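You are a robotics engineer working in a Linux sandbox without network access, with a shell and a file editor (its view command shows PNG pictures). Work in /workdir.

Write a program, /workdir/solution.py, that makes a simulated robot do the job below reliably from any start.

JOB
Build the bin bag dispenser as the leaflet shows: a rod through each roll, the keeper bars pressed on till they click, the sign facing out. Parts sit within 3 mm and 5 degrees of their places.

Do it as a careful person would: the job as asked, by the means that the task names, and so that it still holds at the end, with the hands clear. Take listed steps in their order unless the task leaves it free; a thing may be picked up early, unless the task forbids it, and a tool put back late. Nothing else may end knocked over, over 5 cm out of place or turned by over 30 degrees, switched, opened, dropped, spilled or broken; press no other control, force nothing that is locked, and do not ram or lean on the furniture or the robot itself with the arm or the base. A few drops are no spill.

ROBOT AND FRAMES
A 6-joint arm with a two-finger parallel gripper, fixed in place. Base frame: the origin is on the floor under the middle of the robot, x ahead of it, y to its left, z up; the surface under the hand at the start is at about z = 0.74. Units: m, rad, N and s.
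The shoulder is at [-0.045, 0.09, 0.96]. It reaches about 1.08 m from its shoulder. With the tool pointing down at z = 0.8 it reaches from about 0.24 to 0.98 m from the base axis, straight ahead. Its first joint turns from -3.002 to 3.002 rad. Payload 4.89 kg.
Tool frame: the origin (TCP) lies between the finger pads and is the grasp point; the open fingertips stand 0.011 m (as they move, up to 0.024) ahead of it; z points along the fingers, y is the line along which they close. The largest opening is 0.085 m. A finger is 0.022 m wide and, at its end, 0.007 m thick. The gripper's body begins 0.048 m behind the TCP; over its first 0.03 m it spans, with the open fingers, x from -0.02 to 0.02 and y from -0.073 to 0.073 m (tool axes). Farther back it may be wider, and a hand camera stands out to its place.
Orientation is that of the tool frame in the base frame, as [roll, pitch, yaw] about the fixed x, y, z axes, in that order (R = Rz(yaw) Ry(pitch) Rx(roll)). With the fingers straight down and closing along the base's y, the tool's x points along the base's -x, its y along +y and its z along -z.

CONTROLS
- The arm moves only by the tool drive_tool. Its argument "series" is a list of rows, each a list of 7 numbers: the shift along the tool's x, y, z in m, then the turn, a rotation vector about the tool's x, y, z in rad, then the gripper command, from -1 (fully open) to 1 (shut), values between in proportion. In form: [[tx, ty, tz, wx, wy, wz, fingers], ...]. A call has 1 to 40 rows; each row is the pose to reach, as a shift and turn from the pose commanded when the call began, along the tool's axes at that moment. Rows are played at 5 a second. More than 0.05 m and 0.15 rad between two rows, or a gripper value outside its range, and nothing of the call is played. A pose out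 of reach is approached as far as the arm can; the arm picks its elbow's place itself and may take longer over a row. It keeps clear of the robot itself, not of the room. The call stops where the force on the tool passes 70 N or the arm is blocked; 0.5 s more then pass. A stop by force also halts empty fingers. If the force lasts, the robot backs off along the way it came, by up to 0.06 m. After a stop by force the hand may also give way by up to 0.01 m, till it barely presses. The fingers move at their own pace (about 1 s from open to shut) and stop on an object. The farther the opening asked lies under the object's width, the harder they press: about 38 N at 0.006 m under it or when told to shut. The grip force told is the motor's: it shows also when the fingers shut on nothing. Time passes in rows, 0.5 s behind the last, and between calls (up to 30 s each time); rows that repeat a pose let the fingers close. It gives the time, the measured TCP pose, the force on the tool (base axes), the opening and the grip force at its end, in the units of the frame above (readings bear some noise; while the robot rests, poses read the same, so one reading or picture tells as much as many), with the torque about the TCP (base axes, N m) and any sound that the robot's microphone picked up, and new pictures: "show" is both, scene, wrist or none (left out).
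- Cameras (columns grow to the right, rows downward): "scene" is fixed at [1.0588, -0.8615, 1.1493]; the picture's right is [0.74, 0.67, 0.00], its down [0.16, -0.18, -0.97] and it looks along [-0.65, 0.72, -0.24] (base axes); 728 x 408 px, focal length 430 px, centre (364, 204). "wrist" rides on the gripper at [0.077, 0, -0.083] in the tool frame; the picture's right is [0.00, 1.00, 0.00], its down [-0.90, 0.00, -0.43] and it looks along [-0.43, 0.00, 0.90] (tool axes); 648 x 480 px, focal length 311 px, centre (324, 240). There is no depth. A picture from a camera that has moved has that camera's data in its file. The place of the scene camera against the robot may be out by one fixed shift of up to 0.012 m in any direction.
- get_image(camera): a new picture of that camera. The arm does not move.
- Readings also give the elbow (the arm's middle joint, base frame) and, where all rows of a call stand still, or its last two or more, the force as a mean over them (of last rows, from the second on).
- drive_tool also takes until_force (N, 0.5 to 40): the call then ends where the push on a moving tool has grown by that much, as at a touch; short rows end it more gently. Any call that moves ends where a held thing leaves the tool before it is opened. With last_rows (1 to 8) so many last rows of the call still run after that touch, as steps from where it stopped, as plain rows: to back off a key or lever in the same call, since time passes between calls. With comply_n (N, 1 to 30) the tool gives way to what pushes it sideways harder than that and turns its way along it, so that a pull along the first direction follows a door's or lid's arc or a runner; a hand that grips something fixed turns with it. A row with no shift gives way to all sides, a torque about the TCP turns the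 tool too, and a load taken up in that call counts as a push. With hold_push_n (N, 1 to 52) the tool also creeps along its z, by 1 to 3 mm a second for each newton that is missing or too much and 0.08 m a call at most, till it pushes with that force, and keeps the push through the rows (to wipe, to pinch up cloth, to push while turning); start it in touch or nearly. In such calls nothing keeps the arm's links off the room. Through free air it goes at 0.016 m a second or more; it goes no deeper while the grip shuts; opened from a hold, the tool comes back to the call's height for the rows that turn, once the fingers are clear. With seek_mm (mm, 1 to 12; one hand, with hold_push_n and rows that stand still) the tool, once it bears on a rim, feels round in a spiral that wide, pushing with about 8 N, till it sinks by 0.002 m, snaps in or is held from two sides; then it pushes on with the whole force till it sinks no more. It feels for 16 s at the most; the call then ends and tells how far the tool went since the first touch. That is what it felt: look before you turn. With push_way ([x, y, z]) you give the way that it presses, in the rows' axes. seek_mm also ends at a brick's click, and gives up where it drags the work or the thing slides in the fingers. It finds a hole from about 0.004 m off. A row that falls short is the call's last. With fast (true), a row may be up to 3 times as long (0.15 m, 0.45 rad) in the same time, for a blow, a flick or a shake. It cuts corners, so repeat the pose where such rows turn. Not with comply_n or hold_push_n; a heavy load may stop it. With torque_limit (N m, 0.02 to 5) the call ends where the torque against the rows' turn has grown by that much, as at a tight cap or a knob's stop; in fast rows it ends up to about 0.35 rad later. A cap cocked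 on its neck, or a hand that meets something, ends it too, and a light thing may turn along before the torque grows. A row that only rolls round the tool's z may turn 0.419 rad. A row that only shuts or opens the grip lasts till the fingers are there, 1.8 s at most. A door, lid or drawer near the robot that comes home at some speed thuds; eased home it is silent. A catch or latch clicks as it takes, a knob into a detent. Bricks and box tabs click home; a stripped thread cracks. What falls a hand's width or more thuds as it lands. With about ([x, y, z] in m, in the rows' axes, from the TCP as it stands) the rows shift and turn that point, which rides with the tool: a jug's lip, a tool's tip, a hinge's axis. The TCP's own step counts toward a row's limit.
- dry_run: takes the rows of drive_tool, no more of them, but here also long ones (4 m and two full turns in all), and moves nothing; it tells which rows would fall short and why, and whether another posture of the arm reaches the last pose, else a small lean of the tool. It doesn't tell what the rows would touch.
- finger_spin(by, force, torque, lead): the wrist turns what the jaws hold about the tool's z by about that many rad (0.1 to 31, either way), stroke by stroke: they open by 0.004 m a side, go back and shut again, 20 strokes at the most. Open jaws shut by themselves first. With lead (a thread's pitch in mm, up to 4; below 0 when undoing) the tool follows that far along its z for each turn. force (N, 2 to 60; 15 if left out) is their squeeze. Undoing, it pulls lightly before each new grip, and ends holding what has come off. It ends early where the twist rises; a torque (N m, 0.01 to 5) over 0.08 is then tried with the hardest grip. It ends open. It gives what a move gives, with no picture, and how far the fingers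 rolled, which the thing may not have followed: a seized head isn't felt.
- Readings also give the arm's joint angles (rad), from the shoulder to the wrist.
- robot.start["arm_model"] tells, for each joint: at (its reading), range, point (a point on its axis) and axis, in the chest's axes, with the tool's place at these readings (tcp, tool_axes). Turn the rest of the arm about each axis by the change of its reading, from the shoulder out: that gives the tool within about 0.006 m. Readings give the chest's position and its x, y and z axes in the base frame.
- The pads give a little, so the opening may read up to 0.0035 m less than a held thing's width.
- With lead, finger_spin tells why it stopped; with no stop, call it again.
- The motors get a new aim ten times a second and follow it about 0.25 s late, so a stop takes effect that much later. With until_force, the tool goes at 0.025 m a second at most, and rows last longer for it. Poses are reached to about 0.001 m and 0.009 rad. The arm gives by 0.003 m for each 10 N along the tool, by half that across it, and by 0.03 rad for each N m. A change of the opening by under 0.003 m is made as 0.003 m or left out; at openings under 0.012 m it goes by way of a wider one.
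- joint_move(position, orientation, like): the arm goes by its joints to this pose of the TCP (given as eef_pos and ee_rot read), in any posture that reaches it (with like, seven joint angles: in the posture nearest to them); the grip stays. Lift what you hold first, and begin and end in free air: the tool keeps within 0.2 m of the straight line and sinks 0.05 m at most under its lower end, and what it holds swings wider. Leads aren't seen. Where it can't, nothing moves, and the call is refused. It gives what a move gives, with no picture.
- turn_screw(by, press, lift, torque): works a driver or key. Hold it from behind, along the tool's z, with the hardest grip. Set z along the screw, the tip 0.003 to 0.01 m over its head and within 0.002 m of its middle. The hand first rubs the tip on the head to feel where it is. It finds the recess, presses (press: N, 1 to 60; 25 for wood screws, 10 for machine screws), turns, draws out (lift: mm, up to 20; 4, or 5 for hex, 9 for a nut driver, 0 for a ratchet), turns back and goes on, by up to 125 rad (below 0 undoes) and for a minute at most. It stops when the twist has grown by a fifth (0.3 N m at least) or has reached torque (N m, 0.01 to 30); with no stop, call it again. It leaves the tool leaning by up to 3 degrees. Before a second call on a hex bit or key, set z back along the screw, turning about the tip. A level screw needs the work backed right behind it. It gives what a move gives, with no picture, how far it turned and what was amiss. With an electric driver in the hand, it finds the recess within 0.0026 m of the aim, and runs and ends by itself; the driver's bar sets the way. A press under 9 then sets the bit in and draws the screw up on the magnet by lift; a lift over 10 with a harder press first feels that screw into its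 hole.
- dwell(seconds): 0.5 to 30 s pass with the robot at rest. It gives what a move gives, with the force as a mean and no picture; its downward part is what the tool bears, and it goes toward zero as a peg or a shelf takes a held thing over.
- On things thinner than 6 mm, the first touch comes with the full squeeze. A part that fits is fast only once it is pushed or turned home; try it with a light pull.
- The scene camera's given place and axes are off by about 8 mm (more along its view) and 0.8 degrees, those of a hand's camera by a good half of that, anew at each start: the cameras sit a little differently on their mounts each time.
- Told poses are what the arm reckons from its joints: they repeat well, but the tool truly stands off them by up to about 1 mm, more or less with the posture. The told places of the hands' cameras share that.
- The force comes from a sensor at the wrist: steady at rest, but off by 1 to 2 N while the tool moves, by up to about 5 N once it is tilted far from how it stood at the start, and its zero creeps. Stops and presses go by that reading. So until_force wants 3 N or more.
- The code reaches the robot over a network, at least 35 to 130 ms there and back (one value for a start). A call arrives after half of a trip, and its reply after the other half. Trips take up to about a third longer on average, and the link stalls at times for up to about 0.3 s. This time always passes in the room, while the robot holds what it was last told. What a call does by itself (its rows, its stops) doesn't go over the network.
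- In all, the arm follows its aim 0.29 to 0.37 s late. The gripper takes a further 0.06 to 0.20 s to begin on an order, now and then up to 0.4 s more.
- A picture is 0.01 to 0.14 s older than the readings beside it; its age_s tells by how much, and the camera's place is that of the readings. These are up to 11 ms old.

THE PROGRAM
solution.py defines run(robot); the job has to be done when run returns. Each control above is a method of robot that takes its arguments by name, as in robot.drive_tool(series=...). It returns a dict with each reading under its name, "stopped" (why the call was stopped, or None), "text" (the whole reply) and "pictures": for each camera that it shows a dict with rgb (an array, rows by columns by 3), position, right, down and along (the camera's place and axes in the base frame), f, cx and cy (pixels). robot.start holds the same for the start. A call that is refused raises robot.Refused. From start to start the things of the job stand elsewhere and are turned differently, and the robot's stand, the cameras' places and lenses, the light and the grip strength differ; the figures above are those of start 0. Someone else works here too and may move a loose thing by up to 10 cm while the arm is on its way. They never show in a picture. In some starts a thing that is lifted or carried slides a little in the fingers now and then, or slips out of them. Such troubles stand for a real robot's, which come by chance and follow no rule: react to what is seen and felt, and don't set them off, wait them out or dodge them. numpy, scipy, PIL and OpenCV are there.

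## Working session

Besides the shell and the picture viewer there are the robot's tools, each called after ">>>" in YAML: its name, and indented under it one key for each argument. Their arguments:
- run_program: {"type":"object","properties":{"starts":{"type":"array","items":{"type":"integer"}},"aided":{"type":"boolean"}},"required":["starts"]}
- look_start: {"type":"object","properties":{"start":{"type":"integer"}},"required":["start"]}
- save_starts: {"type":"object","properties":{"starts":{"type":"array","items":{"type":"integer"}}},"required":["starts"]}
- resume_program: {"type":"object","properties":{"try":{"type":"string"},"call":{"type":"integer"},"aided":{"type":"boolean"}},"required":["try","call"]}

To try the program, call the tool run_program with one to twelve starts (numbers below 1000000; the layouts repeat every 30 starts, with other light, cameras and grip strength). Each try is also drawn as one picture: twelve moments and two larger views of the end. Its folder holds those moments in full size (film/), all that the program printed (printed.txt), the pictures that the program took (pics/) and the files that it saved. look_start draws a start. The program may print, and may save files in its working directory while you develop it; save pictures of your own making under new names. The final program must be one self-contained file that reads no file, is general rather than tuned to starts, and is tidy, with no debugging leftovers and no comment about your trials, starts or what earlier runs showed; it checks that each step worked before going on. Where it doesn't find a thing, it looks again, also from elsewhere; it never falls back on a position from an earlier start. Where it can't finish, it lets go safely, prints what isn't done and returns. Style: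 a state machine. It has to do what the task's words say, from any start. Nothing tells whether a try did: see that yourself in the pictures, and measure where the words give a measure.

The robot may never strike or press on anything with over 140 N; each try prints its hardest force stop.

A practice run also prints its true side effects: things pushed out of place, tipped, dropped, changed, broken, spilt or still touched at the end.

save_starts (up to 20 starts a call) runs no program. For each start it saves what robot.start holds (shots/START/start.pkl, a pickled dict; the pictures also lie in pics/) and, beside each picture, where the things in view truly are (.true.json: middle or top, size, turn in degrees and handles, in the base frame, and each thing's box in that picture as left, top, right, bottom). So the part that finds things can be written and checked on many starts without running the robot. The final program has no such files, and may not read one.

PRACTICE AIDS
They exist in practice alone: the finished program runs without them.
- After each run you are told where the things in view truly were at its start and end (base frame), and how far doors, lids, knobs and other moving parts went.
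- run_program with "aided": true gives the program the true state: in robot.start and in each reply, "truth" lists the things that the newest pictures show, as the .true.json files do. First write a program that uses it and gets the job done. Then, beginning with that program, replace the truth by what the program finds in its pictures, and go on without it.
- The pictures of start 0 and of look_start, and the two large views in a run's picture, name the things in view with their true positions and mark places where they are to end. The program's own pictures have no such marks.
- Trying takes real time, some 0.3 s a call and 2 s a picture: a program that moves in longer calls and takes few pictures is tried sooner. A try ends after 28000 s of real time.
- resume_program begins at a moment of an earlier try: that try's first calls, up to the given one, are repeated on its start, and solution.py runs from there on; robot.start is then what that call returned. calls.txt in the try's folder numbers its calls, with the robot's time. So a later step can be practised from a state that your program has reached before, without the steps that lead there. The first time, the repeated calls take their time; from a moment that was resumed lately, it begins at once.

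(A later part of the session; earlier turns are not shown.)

```bash
cd /workdir; wc -l src/*.py; cat src/h_job.py
```

```text
    97 src/a_geom.py
   296 src/b_shapes.py
   508 src/c_vision.py
   166 src/d_arm.py
   215 src/e_bench.py
   172 src/f_pilot.py
   231 src/g_worker.py
   624 src/h_job.py
  2309 total


# ---------------------------------------------------------------- the job

class State(Enum):
    SURVEY = "find the parts"
    PLATE = "stand a side plate in its channel"
    LAY = "lay a roll in the rack"
    THREAD = "thread a rod into the roll"
    CENTRE = "push the rod through the roll"
    HANG = "hang the roll in its notches"
    KEEPER = "press a keeper bar on"
    SIGN = "stand the sign in its slot"
    UPEND = "stand a fallen part on its end"
    SHELVE = "put the sign back in the rack"
    INSPECT = "check the dispenser"
    RECOVER = "get clear and look again"
    END = "end"


class Job(Worker):
    """The state machine. Each state does one step, checks it, and returns the state that follows."""

    ATTEMPTS = 7

    def __init__(self, robot):
        super().__init__(robot)
        self.done = set()
        self.surveyed = False
        self.kept = None         # a part that has stayed in the hand through one setback

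    def run(self):
        handlers = {State.SURVEY: self.survey, State.PLATE: self.fit_plate, State.LAY: self.lay_roll,
                    State.THREAD: self.thread_rod, State.CENTRE: self.centre_rod, State.HANG: self.hang_roll,
                    State.KEEPER: self.press_keeper, State.SIGN: self.fit_sign, State.UPEND: self.upend,
                    State.SHELVE: self.shelve, State.INSPECT: self.inspect, State.RECOVER: self.recover}
        visits, state = Counter(), self.next_state()
        while state is not State.END:
            step = state, len(self.done)
            visits[step] += 1
            if visits[step] > self.ATTEMPTS * (2 if state is State.RECOVER else 1):
                break
            try:
                state = handlers[state]()
            except Setback as setback:
                print(f"Setback while trying to {state.value}: {setback}.")
                state = State.RECOVER
        self.finish()

    def next_state(self):
        """The leaflet's first step that is not done."""
        bench = self.bench
        if not self.surveyed:
            return State.SURVEY
        if self.first_open(bench.plates):
            return State.PLATE
        if roll := self.first_open(bench.rolls):
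            rod = self.rod_in(roll)
            if rod and abs(rod.local.p[1]) < 0.0012 and not rod.tumbled:
                return State.HANG
            if roll.carrier is not bench.rack or abs(roll.local.p[1]) > 0.035 and not self.pilot.load:
                return State.LAY
            return State.CENTRE if rod else State.THREAD
        if self.first_open(bench.keepers):
            return State.KEEPER
        return State.INSPECT if bench.sign in self.done else State.SIGN

    def first_open(self, parts):
        return next((part for part in parts if part not in self.done), None)

    def rod_in(self, roll):
        return next((rod for rod in self.bench.rods if rod.carrier is roll and not rod.lost), None)

    # ------------------------------------------------------------ survey

    def survey(self):
        bench, pilot = self.bench, self.pilot
        for azimuths, middle, reach in ((FAN, FAN_MIDDLE, FAN_REACH), (WIDE_FAN, (0.15, 0.0), 1.0)):
            shots = self.scan(azimuths)
            pilot.camera.learn_grey([picture for picture, _ in shots])
            if bench.find(self.views(shots), bench.base, middle, reach, slack=3.0):
                self.calibrate(shots)
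                views = self.views(shots)
                for thing in bench.parts:
                    if thing.lost:
                        bench.find(views, thing, middle, reach)
                bench.calibrate(views, WIDE[1:], View.of_fingers(shots, pilot.camera))
            if not any(thing.lost for thing in bench.parts if thing is not bench.leaflet):
                self.surveyed = True
                return self.next_state()
        raise Setback("not seen: " + ", ".join(thing.name for thing in bench.parts if thing.lost))

    def calibrate(self, shots):
        """Adds pictures of the base from several sides, and finds from them how the camera sits on its mount."""
        bench, pilot, found = self.bench, self.pilot, self.bench.base.pose
        centre = bench.base.centre
        poses = [pilot.aimed_at(centre, distance, heading_of(centre) + swing, lean)
                 for swing, distance, lean in ((1.5, 0.40, 0.0), (0.0, 0.38, 0.25), (-1.5, 0.40, -0.25), (-2.5, 0.42, -0.1))]
        shots += self.shots_from([pose.at_height(max(pose.p[2], TABLE_Z + 0.3)) for pose in poses])
        views = self.views(shots)
        for fingers in (View.of_fingers(shots, pilot.camera), None):
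            bench.calibrate(views, (20, 14, 11) + WIDE, fingers)
            if sum(bench.borne_out([view], bench.base) for view in views[-4:]) >= 3:
                pilot.camera.mask_margin = 3
                return
            pilot.camera.error, bench.base.pose = Pose(), found
        raise Setback("the pictures of the base do not agree")

    # ------------------------------------------------------------ side plates, keeper bars and the sign

    def free_channels(self):
        taken = [np.sign(plate.local.p[0]) for plate in self.bench.plates if plate in self.done]
        return [side * CHANNEL_X for side in BOTH_WAYS if side not in taken]

    def bare_plate(self):
        bench = self.bench
        return next(p for p in bench.plates if not any(k.carrier is p for k in bench.keepers if k in self.done))

    def places(self, part):
        """The (cost, pose) pairs of where a flat part may end."""
        base = self.bench.base.pose
        if part is self.bench.sign:
            return [(0, base @ flat(0, SIGN_SLOT_Y, FLOOR, math.pi / 2))]
        if part in self.bench.plates:
            poses = [base @ flat(x, 0, FLOOR) for x in self.free_channels()]
        else:
            plate = self.bare_plate().pose
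            poses = [Pose(plate @ (0, 0, PLATE_H - KEEPER_SKIRT), upright(plate).R)]
        return [(0, turned_round(pose, way)) for pose, way in product(poses, BOTH_WAYS)]

    def edge_grip(self, part, places):
        """The least trouble with which a flat part goes from its upper edge to one of the places, and that grip."""
        aside, depth = {"side plate": (0.036, 0.022), "keeper bar": (0.036, 0.0115), "sign": (0.0, 0.010)}[part.name]
        top, grips = part.pose @ Pose((0, 0, part.shape.hi[2])), []
        for way, lean, end in product(BOTH_WAYS, np.arange(-4, 5) * 0.15, (-1, 1)[:1 + bool(aside)]):
            pose = straddle(top, end * way * aside, depth - 0.008 * abs(lean), part.width, way, lean)
            cost = 3 * max(abs(lean), math.acos(np.clip(-pose.R[2, 2], -1, 1))) + 3 * (end > 0)
            grips.append((cost, Grip(pose, part.width + 0.016)))
        return self.best_grip(part, grips, lambda in_hand: self.choose_place(in_hand, places, part.width + 0.01, [part])[0])

    def fetch_flat(self, part):
        """Takes a flat part by its upper edge; tells whether it can be had so."""
        if self.pilot.load:
            return abs(part.local.R[1, 0]) > 0.9 and part.local.R[2, 2] < 0
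        if part is self.bench.sign:
            if abs(part.pose.R[2, 0]) > 0.4:
                return False
            self.read_sign()
        elif part in self.bench.keepers and part.tumbled:
            self.read_keeper(part)
        else:
            self.locate(part)
        _, grip = self.edge_grip(part, self.places(part))
        if grip:
            self.take(part, grip)
        return grip is not None

    def insert(self, holder, places, entry, force):
        """Pushes the held part down into or onto its holder, which it enters by `entry`."""
        arm, part = self.arm, self.pilot.load
        opening, heights = self.spanned(part) + 0.01, (entry + 0.1, entry + 0.012)
        tight = part is self.bench.sign and holder is self.bench.base
        for nudge in (0, 0, 0.0015, -0.0015):
            place = self.bring(holder, places, opening, heights) @ part.local
            aim = place.moved(nudge * part.pose.R[:, 0 if part.on_end or tight else 1])
            if not tight:
                arm.move(raised(aim @ part.local.inv(), entry + 0.004))
            if not tight or self.hook_in(aim, entry):
                arm.sounds.clear()
                arm.feel(raised(aim @ part.local.inv(), -0.01 - 0.0003 * force), force, 0.0025)
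                if self.clicked() or self.is_down(place, entry):
                    self.let_go(holder, opening, place)
                    return
            arm.move(raised(arm.aim, entry + 0.003), 0.008)
            heights = heights[-1:]
        raise Setback(f"the {part.name} does not go home")

    def hook_in(self, place, entry):
        """Dips a corner of the held sign into its slot, feels for the floor and the slot's end, and lowers the rest.

        Tells whether both were felt, and then takes from them how the sign sits in the fingers.
        """
        arm, sign = self.arm, self.bench.sign
        side = -math.copysign(1, sign.local.R[0, 1])
        corner = Pose((0, side * SIGN_HALF, 0))

        def dipped(inset, height, dip=0.12):
            return place @ corner @ Pose((0, -side * inset, height), turn((-side * dip, 0, 0))) @ (sign.local @ corner).inv()

        def reached():
            return ((place @ corner).inv() @ arm.aim @ sign.local @ corner).p * (1, -side, 1)

        arm.move(dipped(0.005, entry + 0.005))
        if arm.feel(dipped(0.005, -0.006), 4, 0.002) or (floor := reached()[2]) > 0.6 * entry:
            return False
        arm.move(dipped(0.005, floor + 0.002), rest=0)
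        if arm.feel(dipped(-0.005, floor + 0.002), 3.5, 0.0008):
            return False
        end = reached()[1] - 0.0006
        arm.feel(dipped(end, floor + 0.002, 0), 8, 0.0015)
        sign.local = dipped(end, floor, 0).inv() @ place
        return True

    def is_down(self, place, entry):
        """Tells whether the held part has sunk to its place, both by the hand's height and as it is seen."""
        part = self.pilot.load
        view = self.pilot.look()
        middle = (part.centre - place @ part.shape.middle)[2]
        self.measure_load(view)
        return middle < 0.36 * entry and (part.pose @ part.shape.corners - place @ part.shape.corners)[:, 2].max() < 0.55 * entry

    def clicked(self):
        return any(word in sound for sound in self.arm.sounds for word in ("snap", "click"))

    def seated(self, part):
        """Looks at a flat part on the base from the side, and tells whether all of it is in the nearest of its places."""
        bench = self.bench
        face = self.near_face(part) if part in bench.plates else -part.pose.R[:, 0]
        view, before = self.locate(part, heading_of(-face), 0.3, face), part.local
        fit([view], bench.scene, [Freedom(part, SUNK, Pose(part.centre, part.pose.R))], WIDE)
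        if part.local.p[2] < FLOOR - 0.001:
            part.local = before
        corners = part.pose @ part.shape.corners
        off, place = min(((np.abs(corners - place @ part.shape.corners).max(), place) for _, place in self.places(part)),
                         key=lambda entry: entry[0])
        if off < 0.0035 and bench.borne_out([view], part):
            part.pose = place
            self.done.add(part)
        return part in self.done

    def fit_plate(self):
        base, plate = self.bench.base, self.first_open(self.bench.plates)
        if plate.carrier is not base or not self.seated(plate):
            if not self.fetch_flat(plate):
                return State.UPEND
            self.insert(base, lambda: self.places(plate), CHANNEL_TOP - FLOOR, 14)
        return self.next_state()

    def press_keeper(self):
        keeper, plate = self.first_open(self.bench.keepers), self.bare_plate()
        if not self.pilot.load:
            self.locate(plate, self.bench.base.pose.yaw + math.pi / 2)
        if not self.fetch_flat(keeper):
            return State.UPEND
        self.insert(plate, lambda: self.places(keeper), KEEPER_SKIRT, 30)
        for along in (0, 0.07, -0.07):
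            if not self.clicked():
                self.push_down(keeper, along, 35)
        if not self.clicked():
            raise Setback("the keeper bar did not click")
        self.done.add(keeper)
        return self.next_state()

    def read_keeper(self, keeper):
        """Locates a keeper bar that has tumbled and finds its groove; if none shows, it lies on it."""
        def merit(pose):
            keeper.pose = pose
            return max(0.2 * pose.R[2, 2], *(view.groove(keeper, self.bench.scene) for view in views))

        across = upright(keeper.pose)
        views = [self.locate(keeper, across.yaw, 0.26, way * across.R[:, 0]) for way in BOTH_WAYS]
        keeper.pose = max([keeper.flipped(0, quarter * math.pi / 2, 0) for quarter in range(4)], key=merit)
        keeper.tumbled = False

    def push_down(self, part, along, force):
        """Presses on the top of a part with the shut fingertips."""
        top = part.pose @ Pose((0, 0, part.shape.hi[2]))
        _, pose = cheapest([(0, straddle(top, along, 0, 0, way)) for way in BOTH_WAYS],
                           lambda pose: self.pilot.trouble([pose, raised(pose, 0.03)], 0, [part]))
        if pose is None:
            raise Setback(f"there is no room to press on the {part.name}")
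        self.pilot.travel(self.above(pose, 0.03), 0.0)
        self.arm.move(raised(pose, 0.012))
        self.arm.feel(raised(pose, -0.006 - 0.0003 * force), force, 0.0025)
        self.withdraw()

    def fit_sign(self):
        base, sign = self.bench.base, self.bench.sign
        if sign.carrier is base and sign.tumbled:
            self.read_sign()
        if sign.carrier is not base or not self.seated(sign):
            if not self.fetch_flat(sign):
                return State.SHELVE if sign.on_end and not self.pilot.load else State.UPEND
            self.insert(base, lambda: self.places(sign), SIGN_SLOT_TOP - FLOOR, 12)
        return self.next_state()

    def read_sign(self):
        """Locates the sign and makes sure on which of its faces, and which way up, its print is."""
        sign = self.bench.sign
        for _ in range(2):
            view = self.locate(sign, heading_of(sign.pose.R[:, 0]), 0.3, -sign.pose.R[:, 0])
            for _ in range(2):
                if view.blue_field(sign, self.bench.scene) > 0.08:
                    sign.tumbled = False
                    return
                sign.pose = sign.flipped(math.pi, 0, 0)
            sign.pose = sign.flipped(0, 0, math.pi)
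        raise Setback("the print on the sign cannot be made out")

    # ------------------------------------------------------------ flat parts that have fallen over

    @staticmethod
    def end_grips(part):
        """Leaning grips towards an end of a flat part, across whichever of its faces the fingers can get at."""
< truncated lines 315-337 >
...      slots = (-RACK_PITCH, 0) if part is bench.sign else (-RACK_PITCH / 2,)
        for x, yaw, way in product(slots, np.arange(0, 4, 1 if part in bench.keepers else 2) * math.pi / 2, BOTH_WAYS):
            stand = flat(x, 0, floor + part.shape.hi[1], yaw) @ Pose(R=turn((way * math.pi / 2, 0, 0)))
            stand, troubles = stand @ Pose(-part.shape.middle), []
            part.pose = holder.pose @ stand
            for _ in range(1 + (part is bench.sign)):
                troubles.append(min(self.edge_grip(part, onward)[0], 30))
                part.pose = part.flipped(0, math.pi, 0)
            stands.append((sum(troubles), stand))
        part.local = before
        return holder, top - floor, stands

    def upend(self):
        """Stands a flat part on its end, where the fingers can change their grip for one on its upper edge."""
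        bench = self.bench
        part = self.first_open([*bench.plates, *bench.keepers, bench.sign])
        holder, entry, stands = self.stands(part)

        def places():
            return [(cost, holder.pose @ stand) for cost, stand in stands]

        def onward(in_hand):
            return self.choose_place(in_hand, places(), part.width_along(in_hand.R[1]) + 0.01, [part])[0]

        if not self.pilot.load:
            self.take(part, self.choose_grip(part, self.end_grips(part), onward))
        self.insert(holder, places, entry, 10 if part in bench.plates else 5)
        part.put_on(bench.astray)
        return self.next_state()

    def shelves(self):
        return [(0, turned_round(self.bench.rack.pose @ flat(x, 0, RACK_FLOOR), way))
                for x, way in product((-RACK_PITCH, 0), BOTH_WAYS)]

    def shelve(self):
        """Turns the sign from its end onto its lower edge, as its slot has no room for a hand that leans."""
        bench, sign = self.bench, self.bench.sign
        _, grip = self.edge_grip(sign, self.shelves())
        if grip is None:
            return State.UPEND
        self.take(sign, grip)
        self.insert(bench.rack, self.shelves, RIB_TOP - RACK_FLOOR, 5)
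        sign.put_on(bench.astray)
        return self.next_state()

    # ------------------------------------------------------------ rolls and rods

    def roll_grips(self, roll, opening, depth):
        """Slanting grips near the top of a standing roll, or grips from above on a lying one."""
        if not roll.on_end:
            return [(3 * abs(lean) + 3 * abs(tilt),
                     Grip(straddle(upright(roll.pose), 0, depth, roll.width, way, lean, tilt), opening))
                    for way, lean, tilt in product(BOTH_WAYS, (0, 0.2, -0.2, 0.4, -0.4), (0, 0.35, -0.35))]
        frame = Pose(roll.centre, STANDING.R)
        return [(3 * abs(lean - 0.72) + 0.3 * (way < 0) + 40 * (0.032 - below),
                 Grip(straddle(frame, below - ROLL_HALF, 0.014, roll.width, way, way * lean, tilt), opening))
                for way, lean, below, tilt in product(BOTH_WAYS, (0.6, 0.72, 0.85, 1.0), (0.032, 0.022),
                                                      np.radians(np.arange(0, 360, 10)))]

    @staticmethod
    def towards_hand(in_hand):
        """A round part's pose in the hand, turned about its own axis so that its z axis is on the hand's side."""
        return upright(in_hand, -UP)

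    def fetch_roll(self, roll, places, openings, depth):
        """Takes a roll with a grip that suits the places; `openings` are those for taking it and for letting go."""
        @lru_cache(None)
        def onward(key):
            in_hand = Pose(key[:3], np.reshape(key[3:], (3, 3)))
            return self.choose_place(in_hand, places(), openings[1], self.bench.group(roll))[0]

        def key_of(in_hand):
            pose = self.towards_hand(in_hand)
            return tuple(np.r_[pose.p, pose.R.ravel()].round(3) + 0.0)

        self.take(roll, self.choose_grip(roll, self.roll_grips(roll, openings[0], depth), lambda p: onward(key_of(p))))

    def lay_roll(self):
        bench, arm, roll = self.bench, self.arm, self.first_open(self.bench.rolls)

        def places():
            return [(2 * abs(tilt) + 30 * abs(shift),
                     turned_round(tilted(bench.rack.pose @ Pose((-RACK_PITCH / 2, shift, CRADLE_Z)), tilt), way))
                    for way, tilt, shift in product(BOTH_WAYS, (0, 0.25, -0.25, 0.5, -0.5), (0, 0.02, -0.02))]

        if not self.pilot.load:
            self.locate(roll, distance=0.4)
            self.fetch_roll(roll, places, (0.07, 0.062), 0.012)
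        roll.local = self.towards_hand(roll.local)
        goal = self.bring(bench.rack, places, 0.062, (0.14,))
        self.pilot.travel(self.above(goal, 0.035))
        arm.feel(raised(goal, -0.008), 4.5)
        self.pilot.track()
        lying = bench.rack.pose.inv() @ roll.pose
        way = lying.R[1, 1]
        self.let_go(bench.rack, 0.062, turned_round(bench.rack.pose @ flat(-RACK_PITCH / 2, lying.p[1], CRADLE_Z), way))
        self.locate(roll)
        return self.next_state()

    def choose_stroke(self, roll, in_hand, ignore):
        """The side and tilt from which the held rod goes best into the roll.

        Returns the trouble and a frame in the roll's mouth whose y axis points into the bore.
        """
        def trouble(mouth):
            poses = [mouth @ Pose((0, depth - ROD_HALF, 0)) @ in_hand.inv() for depth in (-0.02, 0.06, 0.11, 0.135)]
            return self.pilot.trouble(poses + [raised(poses[0], 0.04), raised(poses[-1], 0.03)], 0.02, ignore)

        mouths = [(1.5 * abs(tilt), tilted(turned_round(upright(roll.pose), way), tilt) @ Pose((0, -ROLL_HALF, 0)))
                  for way, tilt in product(BOTH_WAYS, np.radians(np.arange(-50, 51, 10)))]
        return cheapest(mouths, trouble)

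    def fetch_rod(self, roll):
        """Takes a rod with the hand leaning along it, so that the hand stays clear of the roll at the end."""
        bench = self.bench
        rods = [rod for rod in bench.rods if rod.known and not rod.threaded]
        rods.sort(key=lambda rod: rod.carrier is not bench.astray)
        if not rods:
            raise Setback("there is no rod to be had")
        self.locate(bench.root(rods[0]))
        _, lean = min((self.choose_stroke(roll, straddle(Pose(), -0.036, 0.008, 2 * ROD_R, 1, lean).inv(), [roll])[0]
                       + 5 * (0.52 - lean), lean) for lean in (0.52, 0.44))

        def trouble(choice):
            rod, grip = choice
            return self.pilot.trouble([raised(grip.pose, height) for height in (0, 0.03, HOVER)], grip.opening, [rod])

        choices = [(2 * abs(tilt) + 250 * (0.01 - depth) + 6 * (depth < 0.004),
                    (rod, Grip(straddle(upright(rod.pose), -way * 0.036, depth, rod.width, way, lean, tilt), 0.022)))
                   for rod, way, depth, tilt in product(rods, BOTH_WAYS, (0.01, 0.008, 0.006, 0.004, 0.002),
                                                        (0, 0.12, -0.12, 0.35, -0.35, 0.6, -0.6))
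                   if bench.root(rod) is bench.root(rods[0])]
        _, choice = cheapest(choices, trouble)
        if choice is None:
            raise Setback("there is no room to take a rod")
        self.take(*choice)

    def thread_rod(self):
        bench, arm, roll = self.bench, self.arm, self.first_open(self.bench.rolls)
        if not self.pilot.load:
            self.fetch_rod(roll)
        rod = self.pilot.load
        rod.local = self.towards_hand(turned_round(rod.local, -rod.local.R[0, 1]))
        self.locate(roll)
        _, mouth = self.choose_stroke(roll, rod.local, [roll, rod])
        if mouth is None:
            raise Setback("there is no room to thread the rod")

        def inside(depth):
            return mouth @ Pose((0, depth - ROD_HALF, 0)) @ rod.local.inv()

        self.pilot.travel(inside(-0.02))
        for depth in (-0.014, -0.008):
            arm.move(inside(depth))
            view = self.look()
            self.measure_load(view)
        if evidence([view], bench.scene, roll).colour < 0.4:
            raise Setback(f"the {roll.name} is not in front of the rod")
        arm.move(inside(-0.005))
        rod.berths[1:] = [(roll, roll.pose.inv() @ upright(Pose(roll.centre, mouth.R)) @ Pose((0, 0, -ROLL_SAG)))]
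        for depth in (0.025, 0.06):
            if not arm.feel(inside(depth), 6) or self.pushed_along(roll, depth * mouth.R[:, 1]):
                arm.move(inside(-0.02), 0.01)
                raise Setback("the rod missed the bore")
        goal = inside(0.135)
        arm.feel(goal, 8)
        rod.put_on(roll, upright(mouth).moved(arm.aim.p - goal.p) @ Pose((0, 0.135 - ROD_HALF, -ROLL_SAG)))
        rod.tumbled = False
        arm.grip(0.022)
        self.withdraw()
        return self.next_state()

    def pushed_along(self, roll, most):
        """Tells whether a new view shows the roll shifted by up to so much, rather than where it was."""
        def merit(share):
            roll.pose = before.moved(share * most)
            fit([view], self.bench.scene, [Freedom(roll, (0.001, 0.001, 0.001, 0, 0, 0))], FINE)
            return sum(evidence([view], self.bench.scene, roll)) + 0.3 * (share == 0)

        view, before = self.pilot.look(), roll.pose
        share = max((0, 0.5, 0.75, 1), key=merit)
        roll.pose = before.moved(share * most)
        return share > 0

    def centre_rod(self):
        """Pushes the rod to the middle of its roll; from both ends if it is not known how far it sticks out."""
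        roll = self.first_open(self.bench.rolls)
        rod = self.rod_in(roll)
        first = math.copysign(1, rod.local.p[1])
        for side in (first, -first)[:1 + rod.tumbled]:
            self.locate(roll)
            self.push_rod(roll, rod, side)
        rod.tumbled = False
        return self.next_state()

    def push_rod(self, roll, rod, side):
        """Pushes an end of the rod with the edge of the shut fingers, till it is where a centred rod would end."""
        arm, pilot = self.arm, self.pilot

        def centred():
            return upright(turned_round(roll.pose, side)) @ Pose((0, 0, -ROLL_SAG))

        def touching(offset, way, tilt):
            return straddle(centred(), ROD_HALF + FINGER_HALF + offset, 0.01, 0, way, 0, tilt)

        def trouble(stroke):
            start = touching(*stroke)
            return pilot.trouble([start, raised(start, 0.04), touching(0, *stroke[1:])], 0, [rod])

        out, margins = max(side * rod.local.p[1], 0), (0.06, 0.04, 0.025, 0.012)[0 if rod.tumbled else 2:]
        _, stroke = cheapest([(2 * abs(tilt) + (way < 0) - 100 * margin, (out + margin, way, tilt))
                              for margin, way, tilt in product(margins, BOTH_WAYS, (0, 0.3, -0.3, 0.6, -0.6))], trouble)
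        if stroke is None:
            raise Setback("there is no room to push the rod")
        pilot.travel(self.above(touching(*stroke), 0.04), 0.0)
        if not arm.feel(touching(*stroke), 4):
            rod.pose, rod.tumbled = centred() @ Pose((0, stroke[0], 0)), True
            raise Setback("the rod sticks out farther than was thought")
        for offset in (0.006, 0):
            free = arm.feel(touching(offset, *stroke[1:]), 8)
            seen = self.bench.confirm([self.look()], roll, slack=3.0)
            rod.pose = centred() @ Pose((0, (centred().inv() @ arm.pose.p)[1] - ROD_HALF - FINGER_HALF, 0))
            if not (free and seen):
                raise Setback(f"the rod does not slide through the {roll.name}")
        arm.move(touching(0.008, *stroke[1:]), rest=0)
        self.withdraw()

    def hang_roll(self):
        bench, arm, roll = self.bench, self.arm, self.first_open(self.bench.rolls)
        rod, notch = self.rod_in(roll), NOTCH_PITCH * (1 - bench.rolls.index(roll))

        def places():
            middle, lead = bench.base.pose @ flat(0, notch, ROD_Z, math.pi / 2), Pose((0, -rod.local.p[1] / 2, 0))
            return [(0, turned_round(middle, way) @ lead) for way in BOTH_WAYS]

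        if not self.pilot.load:
            self.locate(roll)
            self.fetch_roll(roll, places, (0.062, 0.058), 0.009)
        roll.local, rod.pose = self.towards_hand(roll.local), rod.pose
        clear = FLOOR + PLATE_H + ROD_R + ROLL_SAG - ROD_Z
        goal = self.bring(bench.base, places, 0.058, (clear + 0.1, clear + 0.04))
        arm.move(raised(goal, clear + 0.005))
        if not arm.feel(raised(goal, 0.001), 5):
            raise Setback("the rod does not go into its notches")
        if arm.feel(raised(goal, -ROLL_SAG - 0.008), 4, 0.002):
            bench.lose(rod)
            raise Setback(f"there is no rod in the {roll.name}")
        place, offset = goal @ roll.local, rod.local.p[1]
        self.let_go(bench.base, 0.058, place.moved(-UP * ROLL_SAG))
        rod.pose = place @ Pose((0, offset, 0))
        self.locate(roll, place.yaw if abs(wrap(place.yaw - heading_of(place.p))) < 2 else place.yaw + math.pi)
        if abs(roll.local.p[0]) < 0.0017:
            self.done.add(roll)
        return self.next_state()

    # ------------------------------------------------------------ checking, recovering and ending

    def inspect(self):
        bench = self.bench
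        views = [self.locate(bench.base, bench.base.pose.yaw + swing) for swing in (math.pi / 2, 0)]
        for part in list(self.done):
            if evidence(views, bench.scene, part, slack=2.0).sides < 0.45:
                self.done.discard(part)
        return State.END

    def recover(self):
        """Draws the hand back, sets down a part that it cannot go on with, and looks for what is lost."""
        bench, arm, load = self.bench, self.arm, self.pilot.load
        if load and not self.holds(load):
            self.pilot.track()
            bench.lose(load)
        if not self.pilot.load and arm.asked == 0:
            arm.grip(min(arm.opening + 0.01, Arm.FULL_OPENING))
        if arm.pose.p[2] < TABLE_Z + 0.18:
            self.withdraw()
        if self.pilot.load and (load is self.kept or not bench.confirm_held(self.pilot.look(), load)):
            self.put_back()
        self.kept = self.pilot.load
        for thing in bench.parts if self.surveyed else ():
            if thing.lost and thing is not bench.leaflet:
                self.seek(thing)
        return self.next_state()

    def finish(self):
        """Leaves the hand empty, open and high up, and says what is not done."""
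        bench, pilot = self.bench, self.pilot
        try:
            if pilot.load and self.holds(pilot.load):
                self.put_back()
            pilot.travel(pilot.kinematics.drawn_in(self.arm.aim.at_height(TABLE_Z + 0.35)), Arm.FULL_OPENING)
        except Setback as setback:
            print(f"The hand is not clear: {setback}.")
        missing = [part.name for part in (*bench.plates, *bench.rolls, *bench.keepers, bench.sign) if part not in self.done]
        print("Not done: " + ", ".join(missing) + "." if missing else "The dispenser is built.")


def run(robot):
    Job(robot).run()
```

```bash
cd /workdir; cat src/g_worker.py
```

```text
# ---------------------------------------------------------------- handling parts

Grip = namedtuple("Grip", "pose opening")

BOTH_WAYS = (1, -1)
HOVER = 0.06
FAN, WIDE_FAN = (5, 30, 55, 80), (-70, -45, -20, 5, 30, 55, 80, 105, 130)
FAN_MIDDLE, FAN_REACH = (0.42, 0.45), 0.62


def turned_round(pose, way):
    return pose @ flat(0, 0, 0, 0 if way > 0 else math.pi)


def tilted(pose, tilt):
    return pose @ Pose(R=turn((0, tilt, 0)))


def near(a, b):
    return np.linalg.norm(a.p - b.p) < 0.008 and abs(a.R[:, 1] @ b.R[:, 1]) > 0.998


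class Worker:
    """Finds, takes, carries and lets go of parts."""

    def __init__(self, robot):
        self.bench = Bench()
        self.pilot = Pilot(robot, self.bench)
        self.arm = self.pilot.arm

    # ------------------------------------------------------------ looking

    def scan(self, azimuths):
        """Pictures of the table from two rings of places round the robot."""
        poses = [Pose(level(azimuth) * radius + UP * (TABLE_Z + rise), hand_axes(azimuth, lean))
                 for way, radius, rise, lean in ((1, 0.54, 0.45, -0.15), (-1, 0.74, 0.42, 0.3))
                 for azimuth in np.radians(azimuths[::way])]
        return self.shots_from(poses)

    def shots_from(self, poses):
        return [(self.arm.picture(), self.arm.opening) for _ in self.pilot.tour(map(self.pilot.kinematics.drawn_in, poses))]

    def views(self, shots):
        return [View(picture, opening, self.pilot.camera) for picture, opening in shots]

    def seek(self, thing):
        """Looks for a lost thing round its last place, then all over the table."""
        find = self.bench.find_again if thing.width else self.bench.find
        centre = thing.centre
        for distance, reach in ((0.4, 0.22), (0.52, 0.4)):
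            views = [self.pilot.look() for _ in self.pilot.tour(self.pilot.ring(centre, distance))]
            if len(views) > 1 and find(views, thing, centre, reach):
                return
        find(self.views(self.scan(FAN)), thing, FAN_MIDDLE, FAN_REACH)

    def look(self):
        """A new view; gives up the step if it shows that something on the table has been moved."""
        view = self.pilot.look()
        gone = self.bench.gone(view)
        for thing in gone:
            self.bench.lose(thing)
        if gone:
            raise Setback("no longer in its place: " + ", ".join(thing.name for thing in gone))
        return view

    def locate(self, part, heading=None, distance=0.34, side=None):
        """Looks at a part from above and takes its place from the view, which it returns."""
        bench = self.bench
        if not part.known:
            raise Setback(f"the {part.name} has not been found")
        if side is None and part.on_end and not part.round:
            side = self.near_face(part)
        chain = dict.fromkeys([bench.root(part), part])
        missing, facing = None, heading_of(part.centre) if heading is None else heading
        for _ in islice(self.pilot.tour(self.pilot.viewpoints(part, distance, facing, side)), 2):
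            view = self.look()
            missing = next((p for p in chain if not bench.confirm([view], p)), None)
            if missing is None:
                return view
        if missing is None:
            raise Setback(f"there is no way to look at the {part.name}")
        bench.lose(missing)
        raise Setback(f"the {missing.name} is not where it was")

    def near_face(self, part):
        """The normal of the face that a flat part turns to the robot."""
        return part.pose.R[:, 0] * math.copysign(1, (vec(0.3, 0.3, 1.0) - part.centre) @ part.pose.R[:, 0])

    # ------------------------------------------------------------ taking

    def best_grip(self, part, grips, onward):
        """The grip that is easiest both to take and, by `onward(part in hand)`, to go on with, after its trouble."""
        def trouble(grip):
            in_hand, group = grip.pose.inv() @ part.pose, self.bench.group(part)
            own = self.pilot.trouble([raised(grip.pose, height) for height in (0, 0.015, 0.03)], grip.opening, group)
            if own < math.inf:
                own = max(own, self.pilot.trouble([grip.pose], part.width_along(in_hand.R[1]), group))
            return own + onward(in_hand) if own < math.inf else own

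        return cheapest([(cost, grip) for cost, grip in grips if grip.pose.R[2, 2] < -0.25], trouble)

    def choose_grip(self, part, grips, onward):
        _, grip = self.best_grip(part, grips, onward)
        if grip is None:
            raise Setback(f"there is no room to take the {part.name}")
        return grip

    def above(self, pose, height):
        return self.pilot.kinematics.drawn_in(raised(pose, height))

    def hover(self, part, grip):
        """Brings the open hand over a part, and makes sure that the part has not been moved meanwhile."""
        bench, located = self.bench, part.pose
        for second_try in (False, True):
            self.pilot.travel(self.above(grip.pose, HOVER), grip.opening)
            view = self.look()
            root = bench.root(part)
            sharp = bench.confirm([view], root) if root in bench.rods else bench.confirm_as_one(view, root)
            seen = evidence([view], bench.scene, part, slack=4.0)
            if seen.colour > 0.5 and (second_try or sharp and seen.sides > 0.4) and near(part.pose, located):
                return
            self.locate(part)
            if not near(part.pose, located):
                break
        raise Setback(f"the {part.name} is not under the hand")

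    def grasp(self, part, grip):
        """Comes down on a part that has been located and shuts the fingers on it."""
        arm, on_part = self.arm, part.pose.inv() @ grip.pose
        self.hover(part, grip)
        goal = grip.pose.moved((part.pose @ on_part).p - grip.pose.p) if part.round else part.pose @ on_part
        arm.move(raised(goal, 0.03))
        if not arm.feel(goal, 7):
            raise Setback(f"the fingers met something on the way down to the {part.name}")
        arm.grip(0.0)
        self.pilot.track()
        if not self.holds(part):
            raise Setback(f"the fingers did not shut on the {part.name}")

    def take(self, part, grip):
        self.grasp(part, grip)
        part.berths = [(part.carrier, part.local)]
        part.put_on(self.bench.hand)
        part.local = self.squared(part)
        self.withdraw()
        self.measure_load(self.pilot.look())

    @staticmethod
    def squared(part):
        """The pose of a part in the hand once the pads have lined it up between them."""
        R, middle = part.local.R, part.shape.middle
        grip_point = vec(middle[0], part.local.inv().p[1], middle[2])
        for axis in [1] if part.round else np.argsort(np.abs(R[1]))[:2]:
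            R = turn(np.cross(R[:, axis], unit(R[:, axis] * (1, 0, 1)))) @ R
        return Pose((part.local @ grip_point) * (1, 0, 1) - R @ grip_point, R)

    def spanned(self, part):
        """The width of a part between the pads."""
        return part.width_along(self.bench.hand.pose.R[:, 1] @ part.pose.R)

    def holds(self, part):
        return -0.0036 < self.arm.opening - self.spanned(part) < 0.003

    def measure_load(self, view):
        """Takes from the view how the held part sits in the fingers."""
        part = self.pilot.load
        if not self.holds(part):
            raise Setback(f"the {part.name} has slipped out")
        if not self.bench.confirm_held(view, part):
            raise Setback(f"the {part.name} sits askew in the fingers")

    # ------------------------------------------------------------ putting down

    def choose_place(self, in_hand, places, opening, ignore):
        """Of (cost, pose) pairs for a held part, the one that is easiest for the hand, with its trouble."""
        def trouble(place):
            tool = place @ in_hand.inv()
            return self.pilot.trouble([tool, raised(tool, 0.015), raised(tool, 0.035)], opening, ignore)

        return cheapest(places, trouble)

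    def bring(self, holder, places, opening, heights):
        """Brings the held part over its place on the holder, looking at both from each of the heights.

        `places` gives the (cost, pose) pairs to choose from. Returns the tool pose that puts the part there.
        """
        bench, part, root = self.bench, self.pilot.load, self.bench.root(holder)
        for _ in range(3):
            _, place = self.choose_place(part.local, places(), opening, bench.group(part))
            if place is None or not holder.known:
                raise Setback(f"there is no room to put the {part.name} down")
            on_holder = holder.pose.inv() @ place
            part.berths[1:] = [(holder, on_holder)]
            for height in heights:
                self.pilot.travel(self.above(holder.pose @ on_holder @ part.local.inv(), height))
                view, before = self.pilot.look(), holder.centre
                self.measure_load(view)
                if not bench.confirm_as_one(view, root) or np.linalg.norm(holder.centre - before) > 0.01:
                    self.locate(root)
                    break
            else:
                return holder.pose @ on_holder @ part.local.inv()
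        raise Setback(f"the {holder.name} cannot be made out under the {part.name}")

    def let_go(self, carrier, opening, pose=None):
        """Opens the fingers and draws them clear; the part is then on the carrier."""
        self.pilot.track()
        self.pilot.load.put_on(carrier, pose)
        self.arm.grip(opening)
        self.withdraw()

    def withdraw(self):
        here = self.arm.aim
        self.arm.move(raised(here, 0.03), 0.012, rest=0)
        self.arm.move(self.above(here, HOVER))
        self.pilot.track()

    def put_back(self):
        """Sets the held part down by feel where it was taken from; where it then lies has to be seen."""
        part = self.pilot.load
        (carrier, local), opening = part.berths[0], self.spanned(part) + 0.01
        tilts = np.radians(np.arange(0, 360, 15)) if part.round else [0]
        places = [(0, tilted(carrier.pose @ local, tilt)) for tilt in tilts]
        _, place = self.choose_place(part.local, places, opening, self.bench.group(part))
        goal = (place or carrier.pose @ local) @ part.local.inv()
        self.pilot.travel(self.above(goal, 0.05))
        self.arm.feel(raised(goal, -0.004), 5)
        self.let_go(carrier, opening, carrier.pose @ local)
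        self.bench.lose(part)
```

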